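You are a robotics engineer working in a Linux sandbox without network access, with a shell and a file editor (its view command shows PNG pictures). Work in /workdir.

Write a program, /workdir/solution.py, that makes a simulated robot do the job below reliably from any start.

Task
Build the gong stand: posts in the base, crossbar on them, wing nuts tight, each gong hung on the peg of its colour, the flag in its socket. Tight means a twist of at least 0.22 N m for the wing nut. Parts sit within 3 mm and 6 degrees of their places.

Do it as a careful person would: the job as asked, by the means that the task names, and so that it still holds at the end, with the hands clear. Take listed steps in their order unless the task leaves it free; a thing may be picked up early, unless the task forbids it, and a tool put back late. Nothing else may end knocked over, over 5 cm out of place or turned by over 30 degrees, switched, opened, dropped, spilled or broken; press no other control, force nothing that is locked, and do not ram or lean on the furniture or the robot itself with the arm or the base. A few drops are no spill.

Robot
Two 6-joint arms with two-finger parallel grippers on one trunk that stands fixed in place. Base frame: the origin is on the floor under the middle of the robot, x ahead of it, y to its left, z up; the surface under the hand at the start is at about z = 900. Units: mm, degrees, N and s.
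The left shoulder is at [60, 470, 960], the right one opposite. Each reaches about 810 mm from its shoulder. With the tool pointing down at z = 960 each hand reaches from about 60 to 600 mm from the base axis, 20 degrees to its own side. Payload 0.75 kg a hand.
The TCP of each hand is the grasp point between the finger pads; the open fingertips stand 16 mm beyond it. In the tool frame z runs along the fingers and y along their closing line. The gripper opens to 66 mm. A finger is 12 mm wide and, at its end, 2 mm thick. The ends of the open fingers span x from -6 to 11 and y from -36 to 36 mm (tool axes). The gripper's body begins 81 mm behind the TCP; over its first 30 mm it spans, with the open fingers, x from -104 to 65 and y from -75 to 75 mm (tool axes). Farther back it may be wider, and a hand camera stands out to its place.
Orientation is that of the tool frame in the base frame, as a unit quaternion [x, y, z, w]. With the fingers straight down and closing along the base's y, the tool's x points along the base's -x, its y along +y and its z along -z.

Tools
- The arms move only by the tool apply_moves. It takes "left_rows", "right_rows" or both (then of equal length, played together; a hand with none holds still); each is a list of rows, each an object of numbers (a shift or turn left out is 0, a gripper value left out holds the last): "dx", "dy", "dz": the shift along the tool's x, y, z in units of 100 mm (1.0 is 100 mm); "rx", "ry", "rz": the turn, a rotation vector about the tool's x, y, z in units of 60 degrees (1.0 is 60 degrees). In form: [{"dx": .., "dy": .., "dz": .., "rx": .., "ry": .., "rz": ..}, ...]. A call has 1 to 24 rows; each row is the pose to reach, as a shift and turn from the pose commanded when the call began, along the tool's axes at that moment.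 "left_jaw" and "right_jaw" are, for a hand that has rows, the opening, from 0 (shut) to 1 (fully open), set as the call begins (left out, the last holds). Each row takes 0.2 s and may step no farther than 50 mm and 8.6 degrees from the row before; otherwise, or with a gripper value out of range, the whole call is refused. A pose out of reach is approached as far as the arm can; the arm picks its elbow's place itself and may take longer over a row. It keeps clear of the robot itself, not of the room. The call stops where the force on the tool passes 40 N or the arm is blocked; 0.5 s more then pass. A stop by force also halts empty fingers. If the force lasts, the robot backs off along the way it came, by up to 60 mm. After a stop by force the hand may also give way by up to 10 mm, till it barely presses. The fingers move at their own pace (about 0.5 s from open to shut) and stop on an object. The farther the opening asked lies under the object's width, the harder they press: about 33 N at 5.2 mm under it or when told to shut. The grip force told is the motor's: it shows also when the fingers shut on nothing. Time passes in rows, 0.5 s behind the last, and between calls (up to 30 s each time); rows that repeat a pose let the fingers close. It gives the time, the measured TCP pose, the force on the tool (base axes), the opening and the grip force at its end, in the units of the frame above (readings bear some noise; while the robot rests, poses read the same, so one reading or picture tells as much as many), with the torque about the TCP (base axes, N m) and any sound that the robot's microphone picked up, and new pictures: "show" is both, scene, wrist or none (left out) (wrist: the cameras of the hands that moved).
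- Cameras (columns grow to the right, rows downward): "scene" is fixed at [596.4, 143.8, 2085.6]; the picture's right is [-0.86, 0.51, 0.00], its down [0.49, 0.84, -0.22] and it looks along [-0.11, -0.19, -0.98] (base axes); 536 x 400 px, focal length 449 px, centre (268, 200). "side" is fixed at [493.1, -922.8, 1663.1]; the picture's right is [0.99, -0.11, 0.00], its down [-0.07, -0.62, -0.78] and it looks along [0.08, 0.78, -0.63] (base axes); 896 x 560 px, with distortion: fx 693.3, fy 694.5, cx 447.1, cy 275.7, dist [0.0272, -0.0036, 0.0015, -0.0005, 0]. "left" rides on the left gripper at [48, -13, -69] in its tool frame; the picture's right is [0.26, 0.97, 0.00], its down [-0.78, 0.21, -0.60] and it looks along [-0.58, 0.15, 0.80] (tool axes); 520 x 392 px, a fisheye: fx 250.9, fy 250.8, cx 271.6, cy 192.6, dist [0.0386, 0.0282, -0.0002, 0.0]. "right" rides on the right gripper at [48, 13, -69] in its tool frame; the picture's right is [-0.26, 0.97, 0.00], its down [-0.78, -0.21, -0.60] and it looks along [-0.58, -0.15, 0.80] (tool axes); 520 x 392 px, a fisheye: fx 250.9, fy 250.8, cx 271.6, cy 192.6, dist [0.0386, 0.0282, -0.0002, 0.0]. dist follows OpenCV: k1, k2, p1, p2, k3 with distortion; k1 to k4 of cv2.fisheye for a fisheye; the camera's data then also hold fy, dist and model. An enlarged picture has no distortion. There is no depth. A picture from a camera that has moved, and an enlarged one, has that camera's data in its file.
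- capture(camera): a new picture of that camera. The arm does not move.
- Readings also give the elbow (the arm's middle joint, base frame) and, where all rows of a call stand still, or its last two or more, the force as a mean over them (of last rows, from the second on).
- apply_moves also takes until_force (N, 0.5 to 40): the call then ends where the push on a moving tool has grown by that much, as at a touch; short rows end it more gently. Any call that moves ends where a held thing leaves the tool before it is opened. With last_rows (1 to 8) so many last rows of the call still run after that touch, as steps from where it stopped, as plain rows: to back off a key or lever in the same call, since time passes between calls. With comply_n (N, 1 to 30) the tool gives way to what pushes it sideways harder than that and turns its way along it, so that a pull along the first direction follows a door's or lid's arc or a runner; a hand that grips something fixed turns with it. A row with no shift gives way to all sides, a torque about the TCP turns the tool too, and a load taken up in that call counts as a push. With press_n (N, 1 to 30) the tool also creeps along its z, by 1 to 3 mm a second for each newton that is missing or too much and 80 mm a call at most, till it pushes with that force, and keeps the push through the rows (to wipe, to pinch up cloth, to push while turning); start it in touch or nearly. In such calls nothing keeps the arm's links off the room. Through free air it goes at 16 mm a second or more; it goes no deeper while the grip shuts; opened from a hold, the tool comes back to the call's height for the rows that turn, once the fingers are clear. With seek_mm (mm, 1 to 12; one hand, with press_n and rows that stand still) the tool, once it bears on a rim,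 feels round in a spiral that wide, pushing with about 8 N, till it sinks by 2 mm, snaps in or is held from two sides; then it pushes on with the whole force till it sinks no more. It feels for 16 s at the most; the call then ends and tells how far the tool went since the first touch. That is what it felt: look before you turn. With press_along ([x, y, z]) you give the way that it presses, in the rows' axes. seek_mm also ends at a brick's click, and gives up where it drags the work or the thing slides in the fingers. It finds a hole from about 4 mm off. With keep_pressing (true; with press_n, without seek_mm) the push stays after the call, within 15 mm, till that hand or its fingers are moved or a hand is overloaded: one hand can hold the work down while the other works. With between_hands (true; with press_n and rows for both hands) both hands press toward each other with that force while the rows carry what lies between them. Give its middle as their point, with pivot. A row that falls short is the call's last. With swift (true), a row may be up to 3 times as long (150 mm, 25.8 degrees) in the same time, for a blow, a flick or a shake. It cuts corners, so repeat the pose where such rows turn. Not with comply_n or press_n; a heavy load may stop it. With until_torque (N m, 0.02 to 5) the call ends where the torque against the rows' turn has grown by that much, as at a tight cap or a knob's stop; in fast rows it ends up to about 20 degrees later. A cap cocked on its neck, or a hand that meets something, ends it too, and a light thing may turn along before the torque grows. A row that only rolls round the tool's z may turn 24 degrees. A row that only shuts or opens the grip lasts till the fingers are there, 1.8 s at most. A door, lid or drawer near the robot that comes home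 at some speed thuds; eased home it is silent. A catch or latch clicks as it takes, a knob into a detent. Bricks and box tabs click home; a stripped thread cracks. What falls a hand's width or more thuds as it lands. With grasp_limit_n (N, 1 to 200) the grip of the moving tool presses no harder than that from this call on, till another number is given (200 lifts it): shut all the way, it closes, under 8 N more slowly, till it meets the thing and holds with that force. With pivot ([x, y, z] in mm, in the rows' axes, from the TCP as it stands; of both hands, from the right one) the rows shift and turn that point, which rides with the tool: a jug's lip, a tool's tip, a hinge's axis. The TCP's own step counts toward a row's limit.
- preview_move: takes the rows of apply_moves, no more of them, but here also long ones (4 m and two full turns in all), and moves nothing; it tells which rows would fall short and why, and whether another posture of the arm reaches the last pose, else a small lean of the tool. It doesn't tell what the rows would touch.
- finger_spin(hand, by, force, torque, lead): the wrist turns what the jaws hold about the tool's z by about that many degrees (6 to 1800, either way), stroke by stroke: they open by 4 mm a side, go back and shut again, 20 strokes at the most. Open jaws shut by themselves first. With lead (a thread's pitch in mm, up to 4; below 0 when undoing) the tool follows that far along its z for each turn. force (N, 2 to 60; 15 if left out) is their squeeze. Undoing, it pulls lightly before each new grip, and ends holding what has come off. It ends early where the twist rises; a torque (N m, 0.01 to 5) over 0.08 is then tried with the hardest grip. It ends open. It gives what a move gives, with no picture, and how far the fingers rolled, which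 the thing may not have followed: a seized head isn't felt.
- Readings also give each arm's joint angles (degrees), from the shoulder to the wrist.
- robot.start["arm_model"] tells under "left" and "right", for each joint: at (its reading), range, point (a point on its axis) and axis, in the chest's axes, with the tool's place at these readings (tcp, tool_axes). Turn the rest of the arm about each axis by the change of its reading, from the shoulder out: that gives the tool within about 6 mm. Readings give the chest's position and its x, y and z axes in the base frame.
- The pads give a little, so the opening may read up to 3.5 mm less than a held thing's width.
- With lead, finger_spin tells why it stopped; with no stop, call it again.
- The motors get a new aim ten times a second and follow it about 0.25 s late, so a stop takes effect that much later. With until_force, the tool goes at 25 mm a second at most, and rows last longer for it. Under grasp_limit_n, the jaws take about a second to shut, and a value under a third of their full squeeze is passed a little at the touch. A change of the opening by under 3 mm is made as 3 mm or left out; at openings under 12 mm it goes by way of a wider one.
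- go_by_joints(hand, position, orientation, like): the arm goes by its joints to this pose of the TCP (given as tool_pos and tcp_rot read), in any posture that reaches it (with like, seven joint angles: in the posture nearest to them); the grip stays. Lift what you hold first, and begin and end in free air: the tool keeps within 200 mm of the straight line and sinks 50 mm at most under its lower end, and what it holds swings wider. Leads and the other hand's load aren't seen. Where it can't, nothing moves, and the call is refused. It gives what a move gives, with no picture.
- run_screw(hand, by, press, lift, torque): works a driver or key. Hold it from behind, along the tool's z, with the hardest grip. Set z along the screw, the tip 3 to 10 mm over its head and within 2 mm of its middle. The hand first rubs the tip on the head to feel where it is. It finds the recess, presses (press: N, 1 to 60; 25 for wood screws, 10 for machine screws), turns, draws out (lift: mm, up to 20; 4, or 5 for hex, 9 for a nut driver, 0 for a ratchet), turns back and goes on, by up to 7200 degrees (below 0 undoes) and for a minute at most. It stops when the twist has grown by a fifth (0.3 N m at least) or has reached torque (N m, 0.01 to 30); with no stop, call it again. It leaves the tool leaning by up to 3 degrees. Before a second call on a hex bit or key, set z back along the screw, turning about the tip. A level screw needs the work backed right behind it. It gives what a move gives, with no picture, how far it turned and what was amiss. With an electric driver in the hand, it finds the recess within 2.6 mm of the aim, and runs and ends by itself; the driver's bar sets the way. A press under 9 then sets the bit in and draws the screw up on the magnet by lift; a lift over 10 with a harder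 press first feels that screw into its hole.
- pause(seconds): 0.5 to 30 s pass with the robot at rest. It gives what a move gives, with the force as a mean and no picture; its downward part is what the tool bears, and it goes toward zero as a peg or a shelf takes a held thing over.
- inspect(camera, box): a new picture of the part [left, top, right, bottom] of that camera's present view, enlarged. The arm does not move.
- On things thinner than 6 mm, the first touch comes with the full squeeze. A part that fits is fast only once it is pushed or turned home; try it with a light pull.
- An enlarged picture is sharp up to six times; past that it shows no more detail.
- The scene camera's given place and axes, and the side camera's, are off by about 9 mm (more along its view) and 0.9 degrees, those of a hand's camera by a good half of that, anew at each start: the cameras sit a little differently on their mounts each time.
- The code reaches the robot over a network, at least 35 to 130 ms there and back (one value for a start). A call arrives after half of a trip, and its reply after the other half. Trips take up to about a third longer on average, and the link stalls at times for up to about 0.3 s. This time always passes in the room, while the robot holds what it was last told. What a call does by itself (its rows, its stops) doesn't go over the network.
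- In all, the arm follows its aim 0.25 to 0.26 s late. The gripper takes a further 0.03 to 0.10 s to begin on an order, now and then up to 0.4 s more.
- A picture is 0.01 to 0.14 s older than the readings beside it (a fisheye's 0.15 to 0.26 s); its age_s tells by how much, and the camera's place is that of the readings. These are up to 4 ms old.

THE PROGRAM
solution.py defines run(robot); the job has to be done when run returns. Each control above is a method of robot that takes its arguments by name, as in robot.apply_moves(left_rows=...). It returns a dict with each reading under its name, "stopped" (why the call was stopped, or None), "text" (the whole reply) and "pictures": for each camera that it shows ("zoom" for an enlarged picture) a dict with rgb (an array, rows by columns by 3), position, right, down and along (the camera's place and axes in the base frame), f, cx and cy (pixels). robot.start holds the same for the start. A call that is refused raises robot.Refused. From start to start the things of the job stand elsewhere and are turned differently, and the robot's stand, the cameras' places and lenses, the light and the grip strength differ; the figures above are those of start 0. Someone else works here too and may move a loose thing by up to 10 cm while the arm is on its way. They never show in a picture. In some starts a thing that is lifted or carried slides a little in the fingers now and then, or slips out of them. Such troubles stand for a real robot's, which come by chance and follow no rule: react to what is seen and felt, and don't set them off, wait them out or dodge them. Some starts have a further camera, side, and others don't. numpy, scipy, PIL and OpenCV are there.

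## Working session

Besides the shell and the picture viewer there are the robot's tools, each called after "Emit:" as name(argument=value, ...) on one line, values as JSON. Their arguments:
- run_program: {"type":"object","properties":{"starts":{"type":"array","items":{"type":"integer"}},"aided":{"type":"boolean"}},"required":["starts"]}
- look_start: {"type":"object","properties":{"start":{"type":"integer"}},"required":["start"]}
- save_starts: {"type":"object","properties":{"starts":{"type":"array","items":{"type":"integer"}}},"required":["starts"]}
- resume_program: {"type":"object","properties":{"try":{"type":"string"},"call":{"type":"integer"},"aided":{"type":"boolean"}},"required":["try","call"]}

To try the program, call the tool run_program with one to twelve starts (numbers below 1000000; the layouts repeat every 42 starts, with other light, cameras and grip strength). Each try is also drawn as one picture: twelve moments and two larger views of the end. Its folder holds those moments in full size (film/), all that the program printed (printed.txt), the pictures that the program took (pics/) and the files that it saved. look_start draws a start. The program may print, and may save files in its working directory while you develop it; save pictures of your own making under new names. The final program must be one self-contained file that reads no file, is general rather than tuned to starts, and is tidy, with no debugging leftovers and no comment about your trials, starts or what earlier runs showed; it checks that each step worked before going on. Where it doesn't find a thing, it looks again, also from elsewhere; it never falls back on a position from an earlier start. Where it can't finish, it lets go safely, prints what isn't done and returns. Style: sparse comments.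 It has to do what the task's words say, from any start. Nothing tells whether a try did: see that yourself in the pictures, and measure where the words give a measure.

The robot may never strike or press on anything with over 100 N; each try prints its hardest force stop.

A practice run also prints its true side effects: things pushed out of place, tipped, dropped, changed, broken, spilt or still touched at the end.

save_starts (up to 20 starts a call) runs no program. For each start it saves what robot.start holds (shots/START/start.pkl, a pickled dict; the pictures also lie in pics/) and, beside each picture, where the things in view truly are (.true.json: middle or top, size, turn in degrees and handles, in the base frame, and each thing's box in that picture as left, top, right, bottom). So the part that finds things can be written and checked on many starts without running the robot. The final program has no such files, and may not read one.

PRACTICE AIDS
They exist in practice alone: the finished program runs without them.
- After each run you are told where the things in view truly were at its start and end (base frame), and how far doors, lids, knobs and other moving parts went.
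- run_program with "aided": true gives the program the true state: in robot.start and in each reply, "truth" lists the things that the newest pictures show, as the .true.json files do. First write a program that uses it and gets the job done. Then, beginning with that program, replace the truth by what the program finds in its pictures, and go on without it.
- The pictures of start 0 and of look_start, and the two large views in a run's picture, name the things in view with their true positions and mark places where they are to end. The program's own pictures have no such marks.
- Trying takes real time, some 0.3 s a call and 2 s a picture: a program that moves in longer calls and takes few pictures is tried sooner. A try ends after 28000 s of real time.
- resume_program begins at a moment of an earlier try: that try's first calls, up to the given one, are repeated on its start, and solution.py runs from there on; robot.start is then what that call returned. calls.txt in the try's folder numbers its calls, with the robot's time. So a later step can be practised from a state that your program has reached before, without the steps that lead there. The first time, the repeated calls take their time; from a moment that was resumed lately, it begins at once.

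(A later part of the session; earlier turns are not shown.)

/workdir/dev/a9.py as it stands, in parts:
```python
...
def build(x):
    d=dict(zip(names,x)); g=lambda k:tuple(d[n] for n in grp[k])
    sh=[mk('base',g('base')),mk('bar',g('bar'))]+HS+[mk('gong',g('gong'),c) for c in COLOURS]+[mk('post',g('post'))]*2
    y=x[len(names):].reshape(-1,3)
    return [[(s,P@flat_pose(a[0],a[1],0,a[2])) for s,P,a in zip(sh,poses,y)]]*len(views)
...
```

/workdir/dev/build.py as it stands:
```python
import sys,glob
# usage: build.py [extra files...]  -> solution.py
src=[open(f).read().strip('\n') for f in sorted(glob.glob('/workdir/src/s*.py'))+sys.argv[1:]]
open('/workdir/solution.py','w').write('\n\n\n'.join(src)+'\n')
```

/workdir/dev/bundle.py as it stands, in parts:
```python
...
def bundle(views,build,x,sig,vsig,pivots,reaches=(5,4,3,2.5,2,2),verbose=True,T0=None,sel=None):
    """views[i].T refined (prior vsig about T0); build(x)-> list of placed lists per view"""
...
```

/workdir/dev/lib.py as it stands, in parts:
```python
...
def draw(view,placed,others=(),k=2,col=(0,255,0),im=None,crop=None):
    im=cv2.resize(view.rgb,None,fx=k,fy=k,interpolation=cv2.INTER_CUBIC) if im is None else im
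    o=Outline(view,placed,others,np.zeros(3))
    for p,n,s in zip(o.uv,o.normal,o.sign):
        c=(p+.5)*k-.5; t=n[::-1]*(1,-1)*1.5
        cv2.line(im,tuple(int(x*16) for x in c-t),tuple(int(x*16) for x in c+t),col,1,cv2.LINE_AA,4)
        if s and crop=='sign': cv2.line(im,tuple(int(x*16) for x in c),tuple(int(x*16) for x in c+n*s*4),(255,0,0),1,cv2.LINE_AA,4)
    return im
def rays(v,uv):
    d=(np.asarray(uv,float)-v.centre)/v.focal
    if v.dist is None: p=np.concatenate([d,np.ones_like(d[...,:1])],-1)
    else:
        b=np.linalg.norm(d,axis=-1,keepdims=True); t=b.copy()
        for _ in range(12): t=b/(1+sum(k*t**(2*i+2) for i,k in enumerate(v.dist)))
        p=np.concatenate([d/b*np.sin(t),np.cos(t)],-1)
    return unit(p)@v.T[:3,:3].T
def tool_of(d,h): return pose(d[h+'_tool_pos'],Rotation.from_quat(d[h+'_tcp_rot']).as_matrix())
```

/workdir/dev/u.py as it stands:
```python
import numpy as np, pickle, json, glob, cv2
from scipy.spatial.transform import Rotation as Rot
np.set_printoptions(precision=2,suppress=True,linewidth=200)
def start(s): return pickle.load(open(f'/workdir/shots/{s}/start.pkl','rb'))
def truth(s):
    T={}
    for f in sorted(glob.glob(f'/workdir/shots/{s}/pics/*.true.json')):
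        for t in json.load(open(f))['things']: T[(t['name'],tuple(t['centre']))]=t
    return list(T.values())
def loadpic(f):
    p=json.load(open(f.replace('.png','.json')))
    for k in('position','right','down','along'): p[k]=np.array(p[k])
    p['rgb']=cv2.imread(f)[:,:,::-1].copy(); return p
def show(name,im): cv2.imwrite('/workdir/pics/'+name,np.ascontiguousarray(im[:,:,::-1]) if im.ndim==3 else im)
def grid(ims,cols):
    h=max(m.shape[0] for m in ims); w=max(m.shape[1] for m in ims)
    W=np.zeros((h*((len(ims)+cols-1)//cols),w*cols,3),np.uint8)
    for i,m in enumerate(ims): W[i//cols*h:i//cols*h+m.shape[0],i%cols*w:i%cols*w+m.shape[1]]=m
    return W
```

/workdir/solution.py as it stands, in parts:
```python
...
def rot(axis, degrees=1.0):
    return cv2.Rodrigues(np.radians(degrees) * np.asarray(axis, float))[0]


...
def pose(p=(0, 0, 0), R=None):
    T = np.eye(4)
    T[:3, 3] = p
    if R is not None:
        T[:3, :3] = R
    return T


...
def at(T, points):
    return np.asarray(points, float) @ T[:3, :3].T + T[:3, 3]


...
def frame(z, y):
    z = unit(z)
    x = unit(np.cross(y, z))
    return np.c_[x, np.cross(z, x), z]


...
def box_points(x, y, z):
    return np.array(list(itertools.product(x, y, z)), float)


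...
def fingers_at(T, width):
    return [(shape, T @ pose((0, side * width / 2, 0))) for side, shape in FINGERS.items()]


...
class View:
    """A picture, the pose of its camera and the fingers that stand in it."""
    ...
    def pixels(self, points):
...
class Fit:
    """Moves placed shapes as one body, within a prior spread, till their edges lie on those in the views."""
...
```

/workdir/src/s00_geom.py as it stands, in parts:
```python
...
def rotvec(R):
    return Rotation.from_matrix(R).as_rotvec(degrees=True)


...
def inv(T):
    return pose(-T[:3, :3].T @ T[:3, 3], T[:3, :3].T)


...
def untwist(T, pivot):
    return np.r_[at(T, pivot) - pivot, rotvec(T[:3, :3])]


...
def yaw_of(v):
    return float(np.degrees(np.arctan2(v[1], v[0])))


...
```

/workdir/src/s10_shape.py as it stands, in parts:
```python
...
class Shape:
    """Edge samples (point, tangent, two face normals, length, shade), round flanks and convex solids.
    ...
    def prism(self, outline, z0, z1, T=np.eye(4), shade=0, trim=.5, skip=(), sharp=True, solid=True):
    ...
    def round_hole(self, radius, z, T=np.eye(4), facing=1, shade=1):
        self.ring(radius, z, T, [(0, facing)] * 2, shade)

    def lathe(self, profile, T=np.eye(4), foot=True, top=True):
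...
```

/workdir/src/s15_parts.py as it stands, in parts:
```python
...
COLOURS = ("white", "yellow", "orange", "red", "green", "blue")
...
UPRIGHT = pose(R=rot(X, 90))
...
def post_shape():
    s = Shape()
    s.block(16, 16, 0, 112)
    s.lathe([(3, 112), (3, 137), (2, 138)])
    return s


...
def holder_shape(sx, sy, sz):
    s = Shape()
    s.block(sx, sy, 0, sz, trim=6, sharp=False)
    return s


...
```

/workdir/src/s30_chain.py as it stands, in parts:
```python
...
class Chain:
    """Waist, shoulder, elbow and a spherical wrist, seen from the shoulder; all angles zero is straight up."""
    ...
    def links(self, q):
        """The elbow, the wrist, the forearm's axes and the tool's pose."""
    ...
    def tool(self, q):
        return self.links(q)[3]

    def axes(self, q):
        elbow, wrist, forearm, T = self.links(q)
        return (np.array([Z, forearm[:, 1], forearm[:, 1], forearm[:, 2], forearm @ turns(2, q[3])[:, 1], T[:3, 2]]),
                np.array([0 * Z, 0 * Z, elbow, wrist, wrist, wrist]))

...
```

```bash
cd /workdir/dev; cat > a15.py <<'E'
from lib import *
L=pickle.load(open('../runs/008_start0/log.pkl','rb'))
R=[d for d in L if d['tag']=='ramp']; q0=R[0]['c']-.1
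for d in R[::1][:85:2]: print('%.1f'%(d['c']-q0)[0],d['q']-q0,d['j']-q0,d['right_wrist_force'],round(d['t'],1))
print([ (d['q']-d['c']).round(1).tolist() for d in L if d['tag']=='cross'][:10])
ims=[p['rgb'] for d in L for c,b,p in d.get('pics',[])]
show('m.png',grid(ims[0::2],4)); show('m2.png',grid([cv2.resize(m,None,fx=.6,fy=.6) for m in ims[1::2]],3))
E
python3 a15.py
```

```text
0.1 [0.12 1.4  0.67 0.05 0.01 0.39] [ 0.12  1.41  0.75  0.14 -0.07  0.28] [1.9, 2.0, 1.6] 4.4
0.3 [0.18 1.32 0.89 0.   0.38 0.44] [0.12 1.31 0.85 0.04 0.53 0.38] [1.2, 0.6, 0.4] 6.0
0.5 [0.25 1.34 0.87 0.61 0.62 0.3 ] [0.32 1.31 0.95 0.54 0.63 0.38] [0.5, 0.4, 0.1] 7.6
0.7 [0.5  1.24 1.17 0.65 0.5  0.81] [0.52 1.31 1.05 0.64 0.63 0.78] [1.0, -0.1, 1.7] 9.2
0.9 [0.58 1.37 1.2  0.77 0.91 0.78] [0.62 1.31 1.25 0.74 0.83 0.78] [1.6, 0.1, 0.8] 10.8
1.1 [1.   1.43 1.29 0.84 1.21 1.23] [1.02 1.31 1.45 0.84 1.13 1.18] [0.1, -0.3, -0.1] 12.3
1.3 [1.07 1.49 1.56 1.47 1.21 1.32] [1.12 1.41 1.65 1.34 1.13 1.28] [1.0, 0.2, 0.3] 13.9
1.5 [1.35 1.74 1.94 1.37 1.36 1.52] [1.32 1.71 1.95 1.34 1.33 1.48] [1.1, -0.5, 0.6] 15.6
1.7 [1.58 1.87 2.15 1.34 1.4  1.9 ] [1.52 1.81 2.15 1.34 1.43 1.78] [0.2, 0.8, 1.3] 17.2
1.9 [1.81 2.16 2.63 1.51 1.93 2.05] [1.82 2.21 2.55 1.44 2.03 1.98] [-1.0, -1.0, 0.1] 18.9
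2.1 [1.9  2.45 2.66 2.18 2.31 2.18] [1.92 2.51 2.55 2.14 2.43 2.08] [-0.6, -1.6, -0.2] 20.5
2.3 [1.95 2.64 2.7  2.2  2.44 2.35] [1.92 2.61 2.75 2.24 2.43 2.28] [-0.4, -0.1, 0.0] 22.1
2.5 [2.22 2.71 2.83 2.3  2.55 2.51] [2.22 2.71 2.75 2.34 2.63 2.38] [0.0, 0.5, 1.9] 23.7
2.3 [2.23 2.79 2.85 2.26 2.6  2.41] [2.22 2.71 2.85 2.24 2.53 2.38] [0.3, -0.4, -0.9] 25.3
2.1 [2.22 2.74 2.93 1.96 2.2  2.4 ] [2.22 2.71 2.85 1.94 2.23 2.38] [0.1, 0.1, -0.9] 26.9
1.9 [2.22 2.74 2.71 1.81 2.12 2.39] [2.22 2.71 2.65 1.84 2.13 2.38] [-0.4, -0.2, 0.5] 28.5
1.7 [1.99 2.73 2.52 1.77 2.09 2.13] [2.02 2.71 2.55 1.74 2.13 2.18] [-0.3, -1.2, -1.0] 30.1
1.5 [1.84 2.73 2.48 1.58 1.62 1.84] [1.82 2.71 2.45 1.64 1.63 1.78] [-0.4, -0.9, -1.2] 31.7
1.3 [1.5  2.67 2.31 1.38 1.22 1.39] [1.52 2.71 2.35 1.34 1.23 1.38] [0.7, 1.5, 0.2] 33.3
1.1 [1.4  2.65 2.04 1.21 1.33 1.25] [1.42 2.61 2.15 1.24 1.23 1.18] [0.6, 1.8, -0.7] 34.9
0.9 [1.22 2.56 1.72 0.66 1.24 1.05] [1.22 2.61 1.75 0.64 1.33 0.98] [0.0, -0.1, -0.6] 36.5
0.7 [0.96 2.31 1.33 0.87 1.05 0.76] [0.92 2.31 1.35 0.84 1.03 0.78] [0.4, 0.6, -0.9] 38.1
0.5 [0.67 2.13 1.06 0.57 0.65 0.54] [0.72 2.11 1.15 0.54 0.73 0.48] [0.5, 1.0, 0.2] 39.7
0.3 [0.56 2.1  0.97 0.5  0.8  0.42] [0.52 2.01 1.05 0.54 0.73 0.38] [0.3, 0.9, -1.0] 41.3
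0.1 [0.34 1.53 0.93 0.22 0.29 0.14] [0.32 1.61 0.85 0.24 0.43 0.08] [-0.9, -0.6, -1.2] 42.9
-0.1 [ 0.11  1.36  0.67 -0.   -0.03 -0.25] [ 0.12  1.41  0.55 -0.06  0.13 -0.22] [1.7, 0.2, 1.4] 44.7
-0.3 [-0.05  1.3   0.38 -0.25 -0.07 -0.31] [-0.08  1.21  0.45 -0.26 -0.07 -0.32] [0.4, 1.3, -0.1] 46.3
-0.5 [-0.23  1.2   0.32 -0.64 -0.12 -0.54] [-0.18  1.21  0.35 -0.76 -0.07 -0.52] [0.6, 0.2, -0.9] 47.9
-0.7 [-0.43  0.81  0.24 -0.86 -0.67 -0.77] [-0.48  0.91  0.15 -0.86 -0.57 -0.72] [0.0, 0.3, -0.7] 49.5
-0.9 [-0.69  0.71  0.07 -0.79 -0.67 -0.81] [-0.68  0.71  0.05 -0.86 -0.57 -0.82] [0.8, 0.8, 0.0] 51.1
-0.9 [-0.81  0.46 -0.16 -0.91 -1.   -1.12] [-0.78  0.51 -0.15 -0.96 -0.97 -1.02] [1.6, 1.5, -0.2] 52.7
-0.7 [-0.79  0.44 -0.19 -0.96 -0.69 -0.96] [-0.78  0.41 -0.15 -0.96 -0.67 -1.02] [0.8, 1.0, 0.4] 54.3
-0.5 [-0.78  0.4   0.22 -0.55 -0.85 -0.78] [-0.78  0.41  0.15 -0.56 -0.87 -0.82] [2.0, 0.3, 1.0] 55.9
-0.3 [-0.67  0.44  0.17 -0.26 -0.34 -0.65] [-0.68  0.41  0.15 -0.36 -0.37 -0.62] [0.1, -0.2, -0.4] 57.5
-0.1 [-0.38  0.41  0.59 -0.23 -0.39 -0.34] [-0.38  0.41  0.55 -0.26 -0.37 -0.32] [1.4, 0.4, 0.6] 59.2
0.1 [-0.26  0.47  0.64  0.09  0.1  -0.19] [-0.18  0.51  0.55 -0.06  0.13 -0.12] [0.6, 0.0, 0.8] 60.8
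0.3 [ 0.15  0.81  0.58 -0.04  0.46  0.35] [ 0.12  0.81  0.55 -0.06  0.43  0.28] [1.2, 0.1, 0.7] 62.4
0.5 [0.16 0.96 0.89 0.43 0.55 0.42] [0.22 0.91 0.95 0.34 0.53 0.48] [-0.5, -0.3, 0.2] 64.0
0.7 [0.55 1.09 1.05 0.46 0.6  0.71] [0.52 1.11 0.95 0.44 0.73 0.58] [-0.2, 0.0, 0.6] 65.6
0.9 [0.81 1.17 1.1  0.52 0.8  0.99] [0.82 1.21 1.15 0.44 0.83 1.08] [0.4, -0.3, 0.9] 67.2
1.1 [0.79 1.28 1.61 1.18 0.78 0.89] [0.82 1.31 1.65 1.04 0.83 0.98] [0.5, -0.7, 0.8] 68.8
1.3 [1.19 1.58 1.69 1.05 1.19 1.21] [1.12 1.61 1.65 1.04 1.23 1.18] [-0.6, 0.4, 0.1] 70.4
1.5 [1.34 1.83 1.76 1.12 1.45 1.5 ] [1.42 1.81 1.75 1.04 1.43 1.48] [0.0, 0.3, 0.7] 72.0
[[0.1, 0.8, 0.4, 0.8, -0.0, -0.9], [-0.3, 0.2, 1.1, 0.7, 0.0, -1.0], [-0.2, 1.0, 0.7, -0.8, 0.5, 1.0], [0.1, 0.3, 1.1, 0.4, 0.1, -0.6], [-0.2, 0.5, 0.6, -1.3, 0.4, 1.4], [0.1, 0.5, 1.1, 1.0, 0.0, -1.3], [-0.1, 1.5, 0.6, 0.6, 0.3, -0.5], [-0.0, 0.5, 0.4, -0.6, -0.3, 0.2], [-0.2, 1.4, 0.4, 0.5, 0.2, -0.2], [-0.2, 0.2, 1.0, 1.2, -0.4, -1.4]]
```

View /workdir/pics/m2.png

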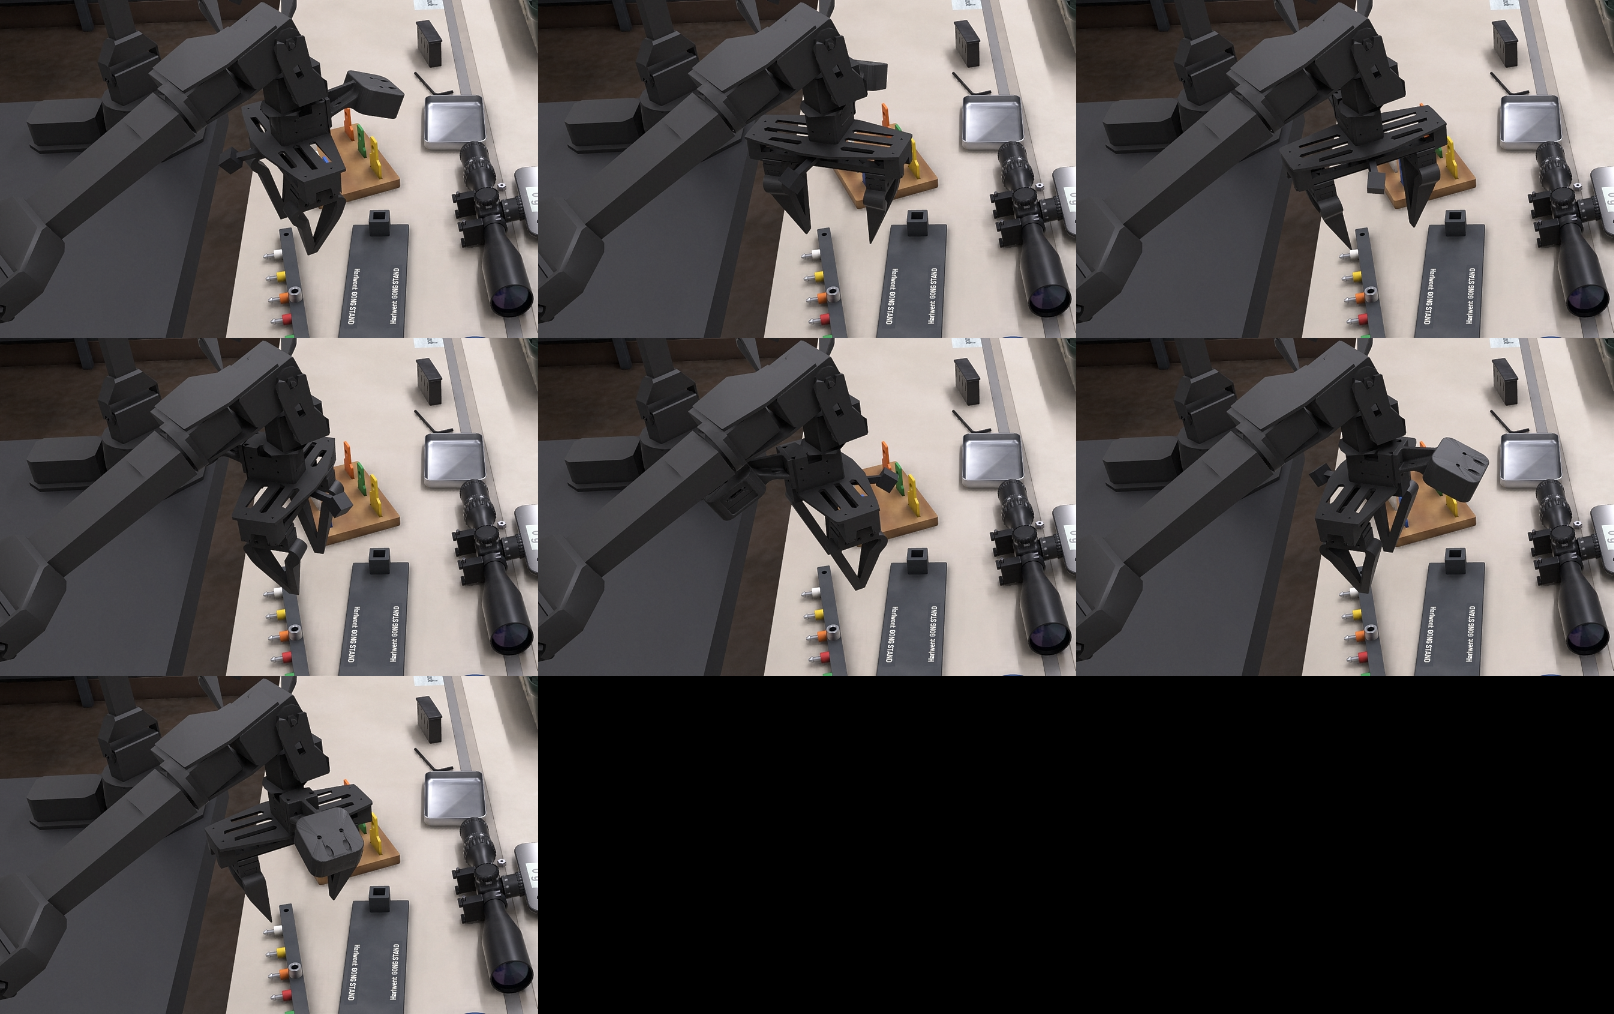

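```bash
cd /workdir/dev; cat > a15.py <<'E'
from lib import *
L=pickle.load(open('../runs/008_start0/log.pkl','rb'))
C=Chain(start(0)['arm_model']['right'])
R=[d for d in L if d['tag']=='ramp']; q0=R[0]['c']-.1; print(q0)
for d in R[:62]: 
    Tc=C.tool(d['c']);Tq=C.tool(d['q'])
    print('%.1f'%(d['c']-q0)[0],d['j']-q0,d['j']-d['c'],untwist(Tq@inv(Tc),Tc[:3,3]).round(1))
E
python3 a15.py
```

```text
[38.09 17.   60.45 -2.78 82.75  7.96]
0.1 [ 0.12  1.41  0.75  0.14 -0.07  0.28] [ 0.02  1.31  0.65  0.04 -0.17  0.18] [  2.1   1.7 -13.7  -1.1   1.4  -0.3]
0.2 [0.12 1.31 0.75 0.14 0.03 0.28] [-0.08  1.11  0.55 -0.06 -0.17  0.08] [  2.7   0.7 -12.1  -1.    1.2  -0.3]
0.3 [0.12 1.31 0.85 0.04 0.53 0.38] [-0.18  1.01  0.55 -0.26  0.23  0.08] [  2.1  -0.8 -11.7  -1.2   1.2  -0.3]
0.4 [0.32 1.31 0.85 0.54 0.53 0.38] [-0.08  0.91  0.45  0.14  0.13 -0.02] [  1.    0.5 -10.1  -0.8   1.2  -0.1]
0.5 [0.32 1.31 0.95 0.54 0.63 0.38] [-0.18  0.81  0.45  0.04  0.13 -0.12] [ 1.7 -0.6 -9.  -0.8  1.1 -0. ]
0.6 [0.42 1.31 0.95 0.44 0.63 0.58] [-0.18  0.71  0.35 -0.16  0.03 -0.02] [ 1.8 -0.7 -8.1 -0.7  0.8 -0.2]
0.7 [0.52 1.31 1.05 0.64 0.63 0.78] [-0.18  0.61  0.35 -0.06 -0.07  0.08] [ 1.9 -0.7 -7.  -0.5  0.6 -0.3]
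0.8 [0.52 1.31 1.15 0.74 1.03 0.78] [-0.28  0.51  0.35 -0.06  0.23 -0.02] [ 1.4 -1.6 -6.1 -0.7  0.7 -0.3]
0.9 [0.62 1.31 1.25 0.74 0.83 0.78] [-0.28  0.41  0.35 -0.16 -0.07 -0.12] [ 2.2 -2.  -5.5 -0.6  0.5 -0.2]
1.0 [0.82 1.31 1.35 0.74 1.13 1.08] [-0.18  0.31  0.35 -0.26  0.13  0.08] [ 1.1 -1.8 -4.7 -0.7  0.4 -0.4]
1.1 [1.02 1.31 1.45 0.84 1.13 1.18] [-0.08  0.21  0.35 -0.26  0.03  0.08] [ 1.1 -1.3 -3.8 -0.6  0.3 -0.3]
1.2 [1.02 1.31 1.55 0.84 1.13 1.18] [-0.18  0.11  0.35 -0.36 -0.07 -0.02] [ 1.5 -1.8 -3.1 -0.5  0.1 -0.2]
1.3 [1.12 1.41 1.65 1.34 1.13 1.28] [-0.18  0.11  0.35  0.04 -0.17 -0.02] [ 0.9 -0.9 -3.  -0.1  0.4 -0.2]
1.4 [1.12 1.71 1.65 1.44 1.43 1.28] [-0.28  0.31  0.25  0.04  0.03 -0.12] [ 1.2 -1.7 -4.1 -0.3  0.5 -0.3]
1.5 [1.32 1.71 1.95 1.34 1.33 1.48] [-0.18  0.21  0.45 -0.16 -0.17 -0.02] [ 1.  -1.3 -4.4 -0.4  0.3 -0.2]
1.6 [1.42 1.71 2.15 1.34 1.33 1.58] [-0.18  0.11  0.55 -0.26 -0.27 -0.02] [ 0.9 -1.7 -4.2 -0.4  0.3 -0.2]
1.7 [1.52 1.81 2.15 1.34 1.43 1.78] [-0.18  0.11  0.45 -0.36 -0.27  0.08] [ 1.6 -1.5 -3.8 -0.4  0.  -0.4]
1.8 [1.72 1.81 2.45 1.44 1.43 1.78] [-0.08  0.01  0.65 -0.36 -0.37 -0.02] [ 1.  -1.8 -3.8 -0.5  0.1 -0.1]
1.9 [1.82 2.21 2.55 1.44 2.03 1.98] [-0.08  0.31  0.65 -0.46  0.13  0.08] [ 0.3 -2.5 -6.4 -0.9  0.6 -0.3]
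2.0 [1.82 2.21 2.55 1.64 2.03 2.08] [-0.18  0.21  0.55 -0.36  0.03  0.08] [ 0.9 -2.6 -5.1 -0.9  0.4 -0.3]
2.1 [1.92 2.51 2.55 2.14 2.43 2.08] [-0.18  0.41  0.45  0.04  0.33 -0.02] [-0.2 -1.9 -6.2 -0.6  0.9 -0.3]
2.2 [1.92 2.51 2.65 2.24 2.23 2.08] [-0.28  0.31  0.45  0.04  0.03 -0.12] [ 0.8 -2.3 -5.2 -0.4  0.6 -0.3]
2.3 [1.92 2.61 2.75 2.24 2.43 2.28] [-0.38  0.31  0.45 -0.06  0.13 -0.02] [ 1.4 -2.8 -5.1 -0.6  0.6 -0.4]
2.4 [2.12 2.61 2.75 2.24 2.53 2.38] [-0.28  0.21  0.35 -0.16  0.13 -0.02] [ 1.  -2.6 -4.1 -0.6  0.4 -0.3]
2.5 [2.22 2.71 2.75 2.34 2.63 2.38] [-0.28  0.21  0.25 -0.16  0.13 -0.12] [ 1.4 -2.5 -3.6 -0.5  0.3 -0.3]
2.4 [2.22 2.71 2.85 2.34 2.53 2.38] [-0.18  0.31  0.45 -0.06  0.13 -0.02] [ 0.3 -1.9 -5.7 -0.7  0.7 -0.3]
2.3 [2.22 2.71 2.85 2.24 2.53 2.38] [-0.08  0.41  0.55 -0.06  0.23  0.08] [-0.6 -1.4 -7.3 -0.9  1.  -0.2]
2.2 [2.22 2.71 2.85 2.24 2.43 2.38] [0.02 0.51 0.65 0.04 0.23 0.18] [-1.3 -0.5 -8.6 -0.8  1.1 -0.3]
2.1 [2.22 2.71 2.85 1.94 2.23 2.38] [ 0.12  0.61  0.75 -0.16  0.13  0.28] [ -1.1  -0.4 -10.   -1.1   1.2  -0.2]
2.0 [2.22 2.71 2.65 1.94 2.53 2.38] [ 0.22  0.71  0.65 -0.06  0.53  0.38] [ -2.4  -0.  -10.3  -1.2   1.6  -0.2]
1.9 [2.22 2.71 2.65 1.84 2.13 2.38] [ 0.32  0.81  0.75 -0.06  0.23  0.48] [ -2.1   1.1 -11.5  -1.2   1.4  -0.2]
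1.8 [2.22 2.71 2.65 1.74 2.03 2.38] [ 0.42  0.91  0.85 -0.06  0.23  0.58] [ -2.6   1.4 -12.9  -1.2   1.6  -0.1]
1.7 [2.02 2.71 2.55 1.74 2.13 2.18] [0.32 1.01 0.85 0.04 0.43 0.48] [ -2.4   1.3 -13.3  -1.3   1.8  -0.1]
1.6 [1.82 2.71 2.45 1.64 1.73 1.88] [0.22 1.11 0.85 0.04 0.13 0.28] [ -1.2   1.7 -14.2  -1.2   1.7  -0.1]
1.5 [1.82 2.71 2.45 1.64 1.63 1.78] [0.32 1.21 0.95 0.14 0.13 0.28] [ -1.8   2.3 -15.5  -1.4   1.9   0. ]
1.4 [1.52 2.71 2.35 1.64 1.43 1.48] [0.12 1.31 0.95 0.24 0.03 0.08] [ -0.8   1.7 -16.4  -1.3   2.    0. ]
1.3 [1.52 2.71 2.35 1.34 1.23 1.38] [ 0.22  1.41  1.05  0.04 -0.07  0.08] [ -0.3   2.1 -16.7  -1.4   1.8   0.1]
1.2 [1.52 2.61 2.15 1.24 1.33 1.38] [0.32 1.41 0.95 0.04 0.13 0.18] [ -0.8   2.2 -16.8  -1.5   1.9   0.2]
1.1 [1.42 2.61 2.15 1.24 1.23 1.18] [0.32 1.51 1.05 0.14 0.13 0.08] [ -1.1   2.6 -18.   -1.6   2.2   0.2]
1.0 [1.22 2.61 1.75 1.24 1.33 1.08] [0.22 1.61 0.75 0.24 0.33 0.08] [ -0.9   2.8 -17.4  -1.5   2.2   0.2]
0.9 [1.22 2.61 1.75 0.64 1.33 0.98] [ 0.32  1.71  0.85 -0.26  0.43  0.08] [ -0.2   2.  -18.3  -1.9   2.1   0.1]
0.8 [1.12 2.31 1.75 0.74 0.93 0.98] [ 0.32  1.51  0.95 -0.06  0.13  0.18] [ -0.7   3.1 -17.5  -1.6   2.    0.2]
0.7 [0.92 2.31 1.35 0.84 1.03 0.78] [0.22 1.61 0.65 0.14 0.33 0.08] [ -0.4   3.  -16.9  -1.5   2.1   0.2]
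0.6 [0.72 2.21 1.15 0.84 1.03 0.48] [ 0.12  1.61  0.55  0.24  0.43 -0.12] [  0.    2.9 -16.7  -1.4   2.1   0.3]
0.5 [0.72 2.11 1.15 0.54 0.73 0.48] [ 0.22  1.61  0.65  0.04  0.23 -0.02] [  1.    2.8 -16.4  -1.4   1.9   0.1]
0.4 [0.72 2.01 1.05 0.54 0.73 0.38] [ 0.32  1.61  0.65  0.14  0.33 -0.02] [ -0.1   3.2 -17.6  -1.6   2.2   0.2]
0.3 [0.52 2.01 1.05 0.54 0.73 0.38] [0.22 1.71 0.75 0.24 0.43 0.08] [ -0.4   3.2 -18.9  -1.7   2.5   0.2]
0.2 [0.42 1.61 0.95 0.24 0.23 0.28] [0.22 1.41 0.75 0.04 0.03 0.08] [  0.4   3.2 -16.   -1.3   1.8   0.2]
0.1 [0.32 1.61 0.85 0.24 0.43 0.08] [ 0.22  1.51  0.75  0.14  0.33 -0.02] [ -0.2   2.8 -16.7  -1.4   2.    0.2]
0.0 [ 0.22  1.51  0.75  0.04  0.13 -0.02] [ 0.22  1.51  0.75  0.04  0.13 -0.02] [  0.6   3.1 -16.3  -1.4   1.9   0.3]
-0.1 [ 0.12  1.41  0.55 -0.06  0.13 -0.22] [ 0.22  1.51  0.65  0.04  0.23 -0.12] [  0.5   3.  -16.4  -1.4   1.8   0.4]
-0.2 [-0.08  1.31  0.45 -0.06  0.13 -0.22] [ 0.12  1.51  0.65  0.14  0.33 -0.02] [  0.5   2.6 -16.9  -1.4   2.    0.3]
-0.3 [-0.08  1.21  0.45 -0.26 -0.07 -0.32] [ 0.22  1.51  0.75  0.04  0.23 -0.02] [  0.6   3.2 -17.2  -1.5   2.    0.3]
-0.4 [-0.18  1.21  0.45 -0.26 -0.07 -0.52] [ 0.22  1.61  0.85  0.14  0.33 -0.12] [  0.5   3.  -18.4  -1.7   2.2   0.3]
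-0.5 [-0.18  1.21  0.35 -0.76 -0.07 -0.52] [ 0.32  1.71  0.85 -0.26  0.43 -0.02] [  0.6   2.5 -19.   -1.9   2.2   0.3]
-0.6 [-0.38  0.91  0.25 -0.56 -0.47 -0.62] [ 0.22  1.51  0.85  0.04  0.13 -0.02] [  0.4   2.9 -17.8  -1.5   2.1   0.2]
-0.7 [-0.48  0.91  0.15 -0.86 -0.57 -0.72] [ 0.22  1.61  0.85 -0.16  0.13 -0.02] [  1.    2.8 -17.9  -1.7   1.9   0.3]
-0.8 [-0.48  0.81  0.05 -0.86 -0.57 -0.72] [ 0.32  1.61  0.85 -0.06  0.23  0.08] [  1.    3.3 -18.4  -1.7   2.1   0.2]
-0.9 [-0.68  0.71  0.05 -0.86 -0.57 -0.82] [0.22 1.61 0.95 0.04 0.33 0.08] [  0.5   3.  -19.2  -1.6   2.3   0.1]
-1.0 [-0.78  0.61 -0.15 -0.96 -0.67 -1.02] [ 0.22  1.61  0.85  0.04  0.33 -0.02] [  0.8   2.9 -18.4  -1.7   2.3   0.2]
-0.9 [-0.78  0.51 -0.15 -0.96 -0.97 -1.02] [ 0.12  1.41  0.75 -0.06 -0.07 -0.12] [  2.    2.4 -15.3  -1.3   1.5   0.3]
-0.8 [-0.78  0.51 -0.25 -0.96 -0.57 -1.02] [ 0.02  1.31  0.55 -0.16  0.23 -0.22] [  1.8   0.9 -14.   -1.4   1.4   0.1]
```

```bash
cd /workdir/dev
cat > a16.py <<'E'
from lib import *
L=pickle.load(open('../runs/008_start0/log.pkl','rb'))
S=[d for d in L if 'pics' in d]
def hullpts():
    return [box_points((-30,32),(-76,76),(-100,-80)),box_points((-24,24),(-24,24),(-205,-100)),
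      at(pose((-80,0,-112),rot(Y,25)),box_points((-22,22),(-22,22),(-13,13))),
      box_points((-60,-20),(-15,15),(-150,-120)),
      at(pose((48,13,-69),frame((-.58,-.15,.8),(-.26,.97,0))),box_points((-9,9),(-9,9),(-20,0)))]
ims=[]
import itertools
for k in(0,2,4,6):
  d=S[k]
  for c,b,p in d['pics']:
    if c!='side': continue
    v=View(p); T=tool_of(d,'right')@pose(R=rot(Z,4.1)@rot(Y,-1))
    f=Fit([v],fingers_at(T,66),[6,6,6,.7,.7,.7],T[:3,3]); print(f.d,f.quality); T=f.move@T
    im=draw(v,fingers_at(T,66),k=1)
    for P in hullpts():
        uv=v.pixels(at(T,P))
        for i,j in itertools.combinations(range(8),2):
            if bin(i^j).count('1')==1: cv2.line(im,tuple(uv[i].astype(int)),tuple(uv[j].astype(int)),(255,255,0),1,cv2.LINE_AA)
    ims.append(cv2.resize(np.clip((im/255.)**.6*255,0,255).astype(np.uint8)[20:480,280:740],None,fx=1.4,fy=1.4))
show('m.png',grid(ims,2))
E
python3 a16.py
```

```text
[ 1.49 -0.17 -0.6  -0.01  0.04 -0.21] 0.7198024287641848
[ 3.4  -4.05 -7.1   0.13 -0.56  0.06] 0.8958685211256047
[ 2.41 -6.98 -7.81  0.42 -0.78  0.14] 0.6697591891260735
[ 5.   -7.07 -7.23  0.12 -0.47 -0.38] 0.753811968479031
```

View /workdir/pics/m.png

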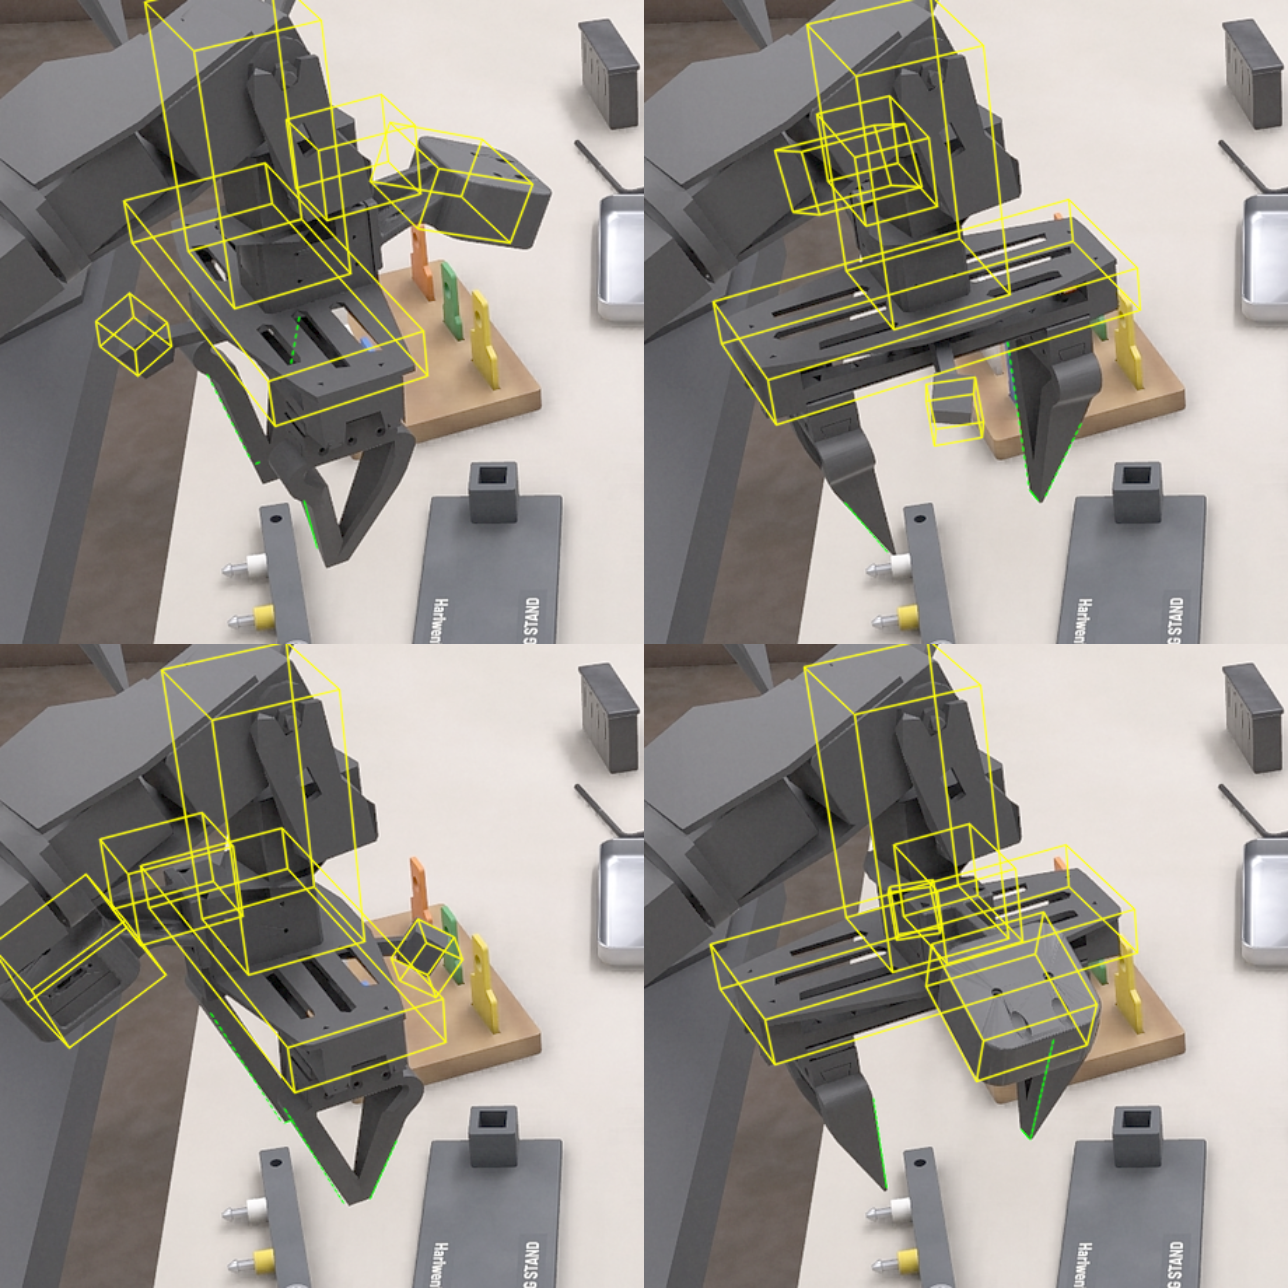

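```bash
cd /workdir/dev; cat > a17.py <<'E'
from bundle import *
from scipy.optimize import least_squares
def nut(x):
    r,h,t,a,b,c,d,e,f,g,i,k,l=x
    s=Shape(); s.lathe([(r,0),(r,h)]); s.round_hole(3.6,h); s.round_hole(3.6,0,facing=-1)
    for side in(0,180):
        s.prism([(a,b),(c,d),(e,f),(g,i),(k,l)],-t/2,t/2,pose(R=rot(Z,side))@UPRIGHT,trim=1,skip=(4,),sharp=False)
    return s
x=np.array([8.5,12,4,8,2,16.5,10,18,21.5,13,23,8,12.])
V=[View(loadpic(f'../runs/003_start0/pics/00{k}_zoom.png')) for k in(1,2)]
T=truth(0); N=[t for t in T if t['name']=='wing nut']; print(N)
P=[]
ims=[]
for v in V:
    best=None
    # ray through picture centre onto z=908.5
    r=rays(v,[v.width/2,v.height/2]); c=v.T[:3,3]+r*(908.5-v.T[2,3])/r[2]
    for yaw in range(0,360,15):
        Tn=pose(c,rot(Z,yaw)@rot(X,90))@pose((0,0,-11))
        f=Fit([v],[(nut(x),Tn)],[3,3,.1,2,2,8],c)
        if best is None or f.quality>best[0]: best=(f.quality,yaw,f.move@Tn,f.d)
    print(best[0],best[1],best[3]); P.append(best[2])
x,sd,q=bundle(V,lambda x:[[(nut(x),T)] for T in P],x,[.02]+[1.5]*12,[3,3,3,4,4,4],[T[:3,3] for T in P],reaches=(12,9,7,5,4,3,3))
print(x,sd,q)
show('m.png',grid([draw(v,[(nut(x),T)],k=1)[30:520,200:720] for v,T in zip(V,P)],2))
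E
python3 a17.py
```

```text
[{'name': 'wing nut', 'centre': [362.0, -395.0, 908.0], 'size': [36.0, 17.0, 23.0], 'yaw': -79.0, 'tilt': 90, 'foot_top_z': [900.0, 917.0], 'box': [291, 488, 311, 515]}, {'name': 'wing nut', 'centre': [331.0, -284.0, 908.0], 'size': [36.0, 17.0, 23.0], 'yaw': 41.0, 'tilt': 90, 'foot_top_z': [900.0, 917.0], 'box': [272, 421, 298, 444]}]
0.37027279199650254 30 [-1.85  2.71 -0.   -3.82  3.21 10.03]
0.44762321187678344 285 [ 1.87  3.04  0.   -3.97 -2.31 -5.17]
reach 12 q 0.409
reach 9 q 0.451
reach 7 q 0.489
reach 5 q 0.509
reach 4 q 0.511
reach 3 q 0.509
reach 3 q 0.518
[ 8.48 11.52  3.89  7.64  2.55 15.8   7.87 17.77 20.31 12.52 22.47  7.75 12.12] [0.02 0.05 0.06 1.26 0.82 0.09 0.1  0.09 0.17 0.11 0.19 0.63 1.36] [0.42 0.62]
```

View /workdir/pics/m.png

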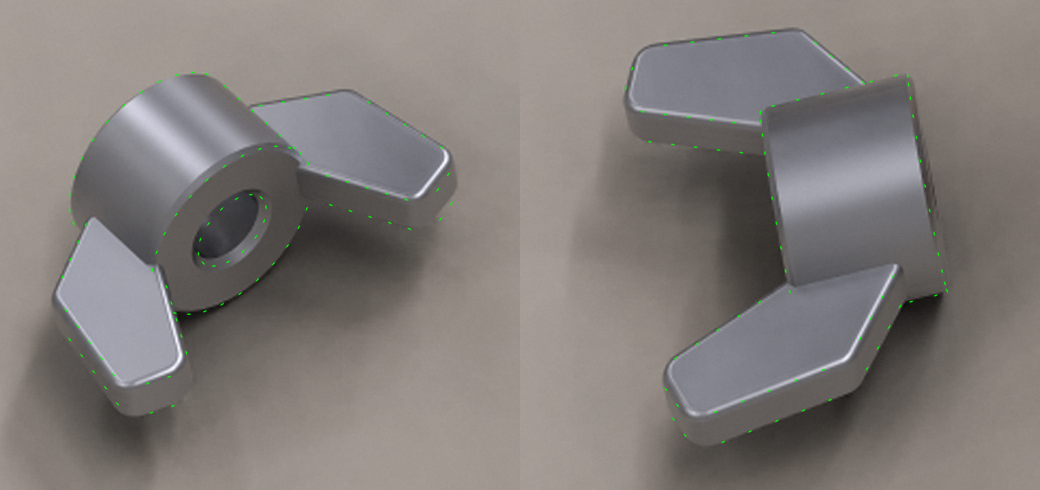

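```bash
cd /workdir/dev; cat > a18.py <<'E'
from bundle import *
from scipy.optimize import least_squares
out,M,poses=pickle.load(open('cal2.pkl','rb'))
H=poses[3]; print(H[:3,3],yaw_of(H[:3,0]),[at(inv(H),p[:3,3]) for p in poses[10:]])
for k,p in zip(COLOURS,poses[4:10]): print(k,at(inv(poses[2]),p[:3,3]), rotvec((inv(poses[2])@p)[:3,:3]))
v=View(loadpic('../runs/003_start0/pics/004_zoom.png'))
side=[o for o in out if o['cam']=='side']; v.T=side[3]['T']
pl=[(holder_shape(150,45,24),H)]+[(post_shape(),p) for p in poses[10:]]
f=Fit([v],pl,[1,1,1,.1,.1,.1],H[:3,3]); v.T=inv(f.move)@v.T; print(f.d,f.quality)
def flag(x):
    r,h,h2,rp,top,tip,tz,lo,hi=x
    s=Shape(); s.lathe([(r,0),(r,h),(rp,h2)],top=False); s.lathe([(rp,h2),(rp,top)],foot=False)
    s.prism([(rp,lo),(tip,tz),(rp,hi)],-.75,.75,UPRIGHT,skip=(2,),sharp=False)
    return s
x=np.array([5,42,47,1.7,75,36,64,54,74.])
T=H@pose((67,0,5))
im=draw(v,pl,k=1); im=draw(v,[(flag(x),T)],pl,k=1,im=im,col=(255,255,0))
show('m.png',im)
E
python3 a18.py
```

```text
[ 447.48 -378.8   900.  ] -70.93054844445682 [array([-49.83,  -0.18,   5.  ]), array([ 0.32, -0.21,  5.  ])]
white [  0.   -38.19   5.  ] [0. 0. 0.]
yellow [58.12 38.12  5.  ] [ 0.    0.   -0.13]
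orange [-58.15  38.06   5.  ] [ 0.    0.   -0.21]
red [-58.09 -38.2    5.  ] [ 0.    0.   -0.26]
green [ 0.02 38.09  5.  ] [ 0.    0.   -0.23]
blue [ 58.12 -38.18   5.  ] [0.   0.   0.07]
[-0.06 -0.11 -0.1  -0.01  0.07 -0.01] 0.6445593189136466
```

View /workdir/pics/m.png

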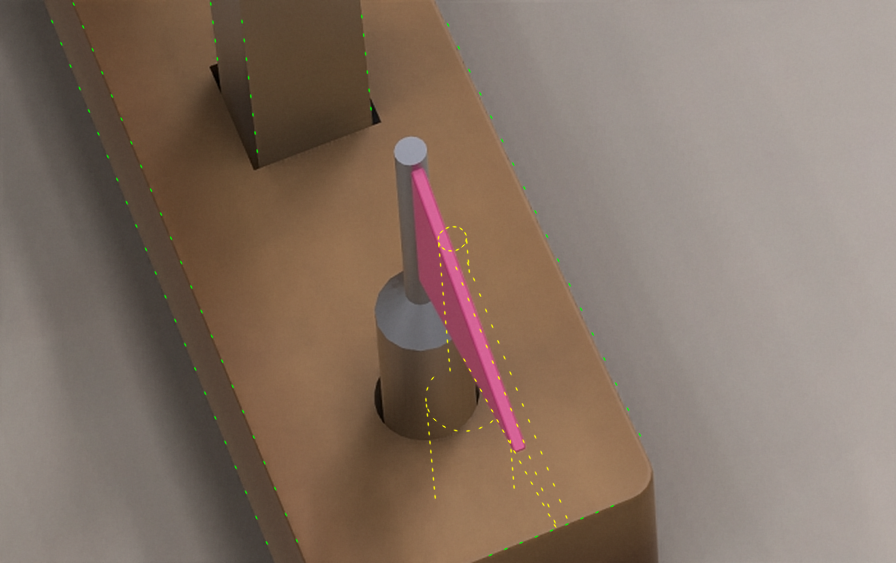

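```bash
cd /workdir/dev; cat >> a18.py <<'E'
x=np.array([6,38,44,2,75,36,64,52,74.]); T=H@pose((50,0,4.5))
f=Fit([v],[(flag(x),T)],[.3,.3,.3,2,2,3],T[:3,3],pl); T=f.move@T; print(f.d,f.quality)
x,sd,q=bundle([v],lambda x:[[(flag(x),T)]],x,[.3,3,3,.3,.1,.5,3,3,3],[.3,.3,.3,1,1,2],[T[:3,3]],reaches=(20,15,12,9,7,5,4,3,3),verbose=False)
print(x,sd,q)
show('m.png',draw(v,[(flag(x),T)],k=1,col=(255,255,0))[80:500,280:620])
E
python3 a18.py | tail -2
```

```text
[-0.13 -0.04 -0.02  1.93  0.72 -0.44] 0.6115160191972836
[ 5.99 40.27 44.    2.01 75.   36.12 61.58 50.04 74.43] [0.03 0.22 3.   0.03 0.1  0.48 1.24 0.32 0.4 ] [0.69]
```

View /workdir/pics/m.png

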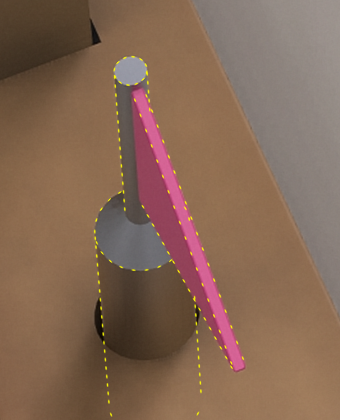

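```bash
cd /workdir/dev; cat > a19.py <<'E'
from lib import *
L=pickle.load(open('../runs/008_start0/log.pkl','rb'))
C=Chain(start(0)['arm_model']['right'])
def lev(q):
    A,P=C.axes(q); e,w,_,T=C.links(q)
    return np.array([np.cross(c-P,-Z)[k]@A[k]/1000 for k in range(6) for c in(e,w,T[:3,3])]).reshape(6,3)
for tag in('big','small'):
    D=[d for i,d in enumerate(L) if d['tag']==tag and L[i+1]['tag']!=tag]
    E=np.array([(d['q']+d['j'])/2-d['c'] for d in D]); LV=np.array([lev(d['q']) for d in D]); dq=np.array([d['c']-d['c0'] for d in D])
    print(tag,len(D))
    for j in range(6):
        m=np.abs(dq[:,j])>2; cols={0:[],1:[0,1,2],2:[1,2],3:[2],4:[2],5:[]}[j]
        A=np.c_[np.ones(m.sum()),np.sign(dq[m,j]),LV[m,j][:,cols]]
        x=np.linalg.lstsq(A,E[m,j],rcond=None)[0]; r=E[m,j]-A@x
        A2=np.c_[A,A[:,1]*np.abs(A[:,2:]@x[2:]+x[0])];x2=np.linalg.lstsq(A2,E[m,j],rcond=None)[0]
        print(j,x,r.std().round(3),x2,(E[m,j]-A2@x2).std().round(3))
E
python3 a19.py
```

```text
big 70
0 [-0.01 -0.23] 0.122 [-0.01 -0.23 -0.  ] 0.122
1 [-1.27 -0.37 -3.73  5.    0.62] 0.183 [-1.88  0.09 -5.69  6.2   1.65 -1.05] 0.099
2 [ 1.67 -0.5  -4.    0.79] 0.232 [ 1.79 -1.05 -4.16  0.63  0.65] 0.23
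3 [-0.18 -0.21  1.16] 0.282 [-0.18 -0.25  1.12  0.2 ] 0.281
4 [-0.04 -0.19  0.4 ] 0.213 [-0.01 -0.23  0.23  1.76] 0.212
5 [ 0.06 -0.3 ] 0.356 [ 0.06 -0.3  -0.02] 0.356
small 70
0 [-0.03 -0.29] 0.158 [-0.03 -0.29 -0.01] 0.158
1 [-1.38 -0.51 -3.79  6.34  0.28] 0.185 [-0.56 -0.24 -0.93  2.91  0.73 -0.45] 0.134
2 [ 0.81 -0.46 -0.71  0.69] 0.24 [ 0.79 -0.72 -0.58  0.65  0.3 ] 0.24
3 [-0.08 -0.18  1.29] 0.25 [-0.08 -0.11  1.23 -0.46] 0.246
4 [-0.01 -0.18  0.34] 0.22 [-0.01 -0.17  0.35 -0.28] 0.22
5 [ 0.01 -0.24] 0.324 [ 0.01 -0.24 -0.  ] 0.324
```

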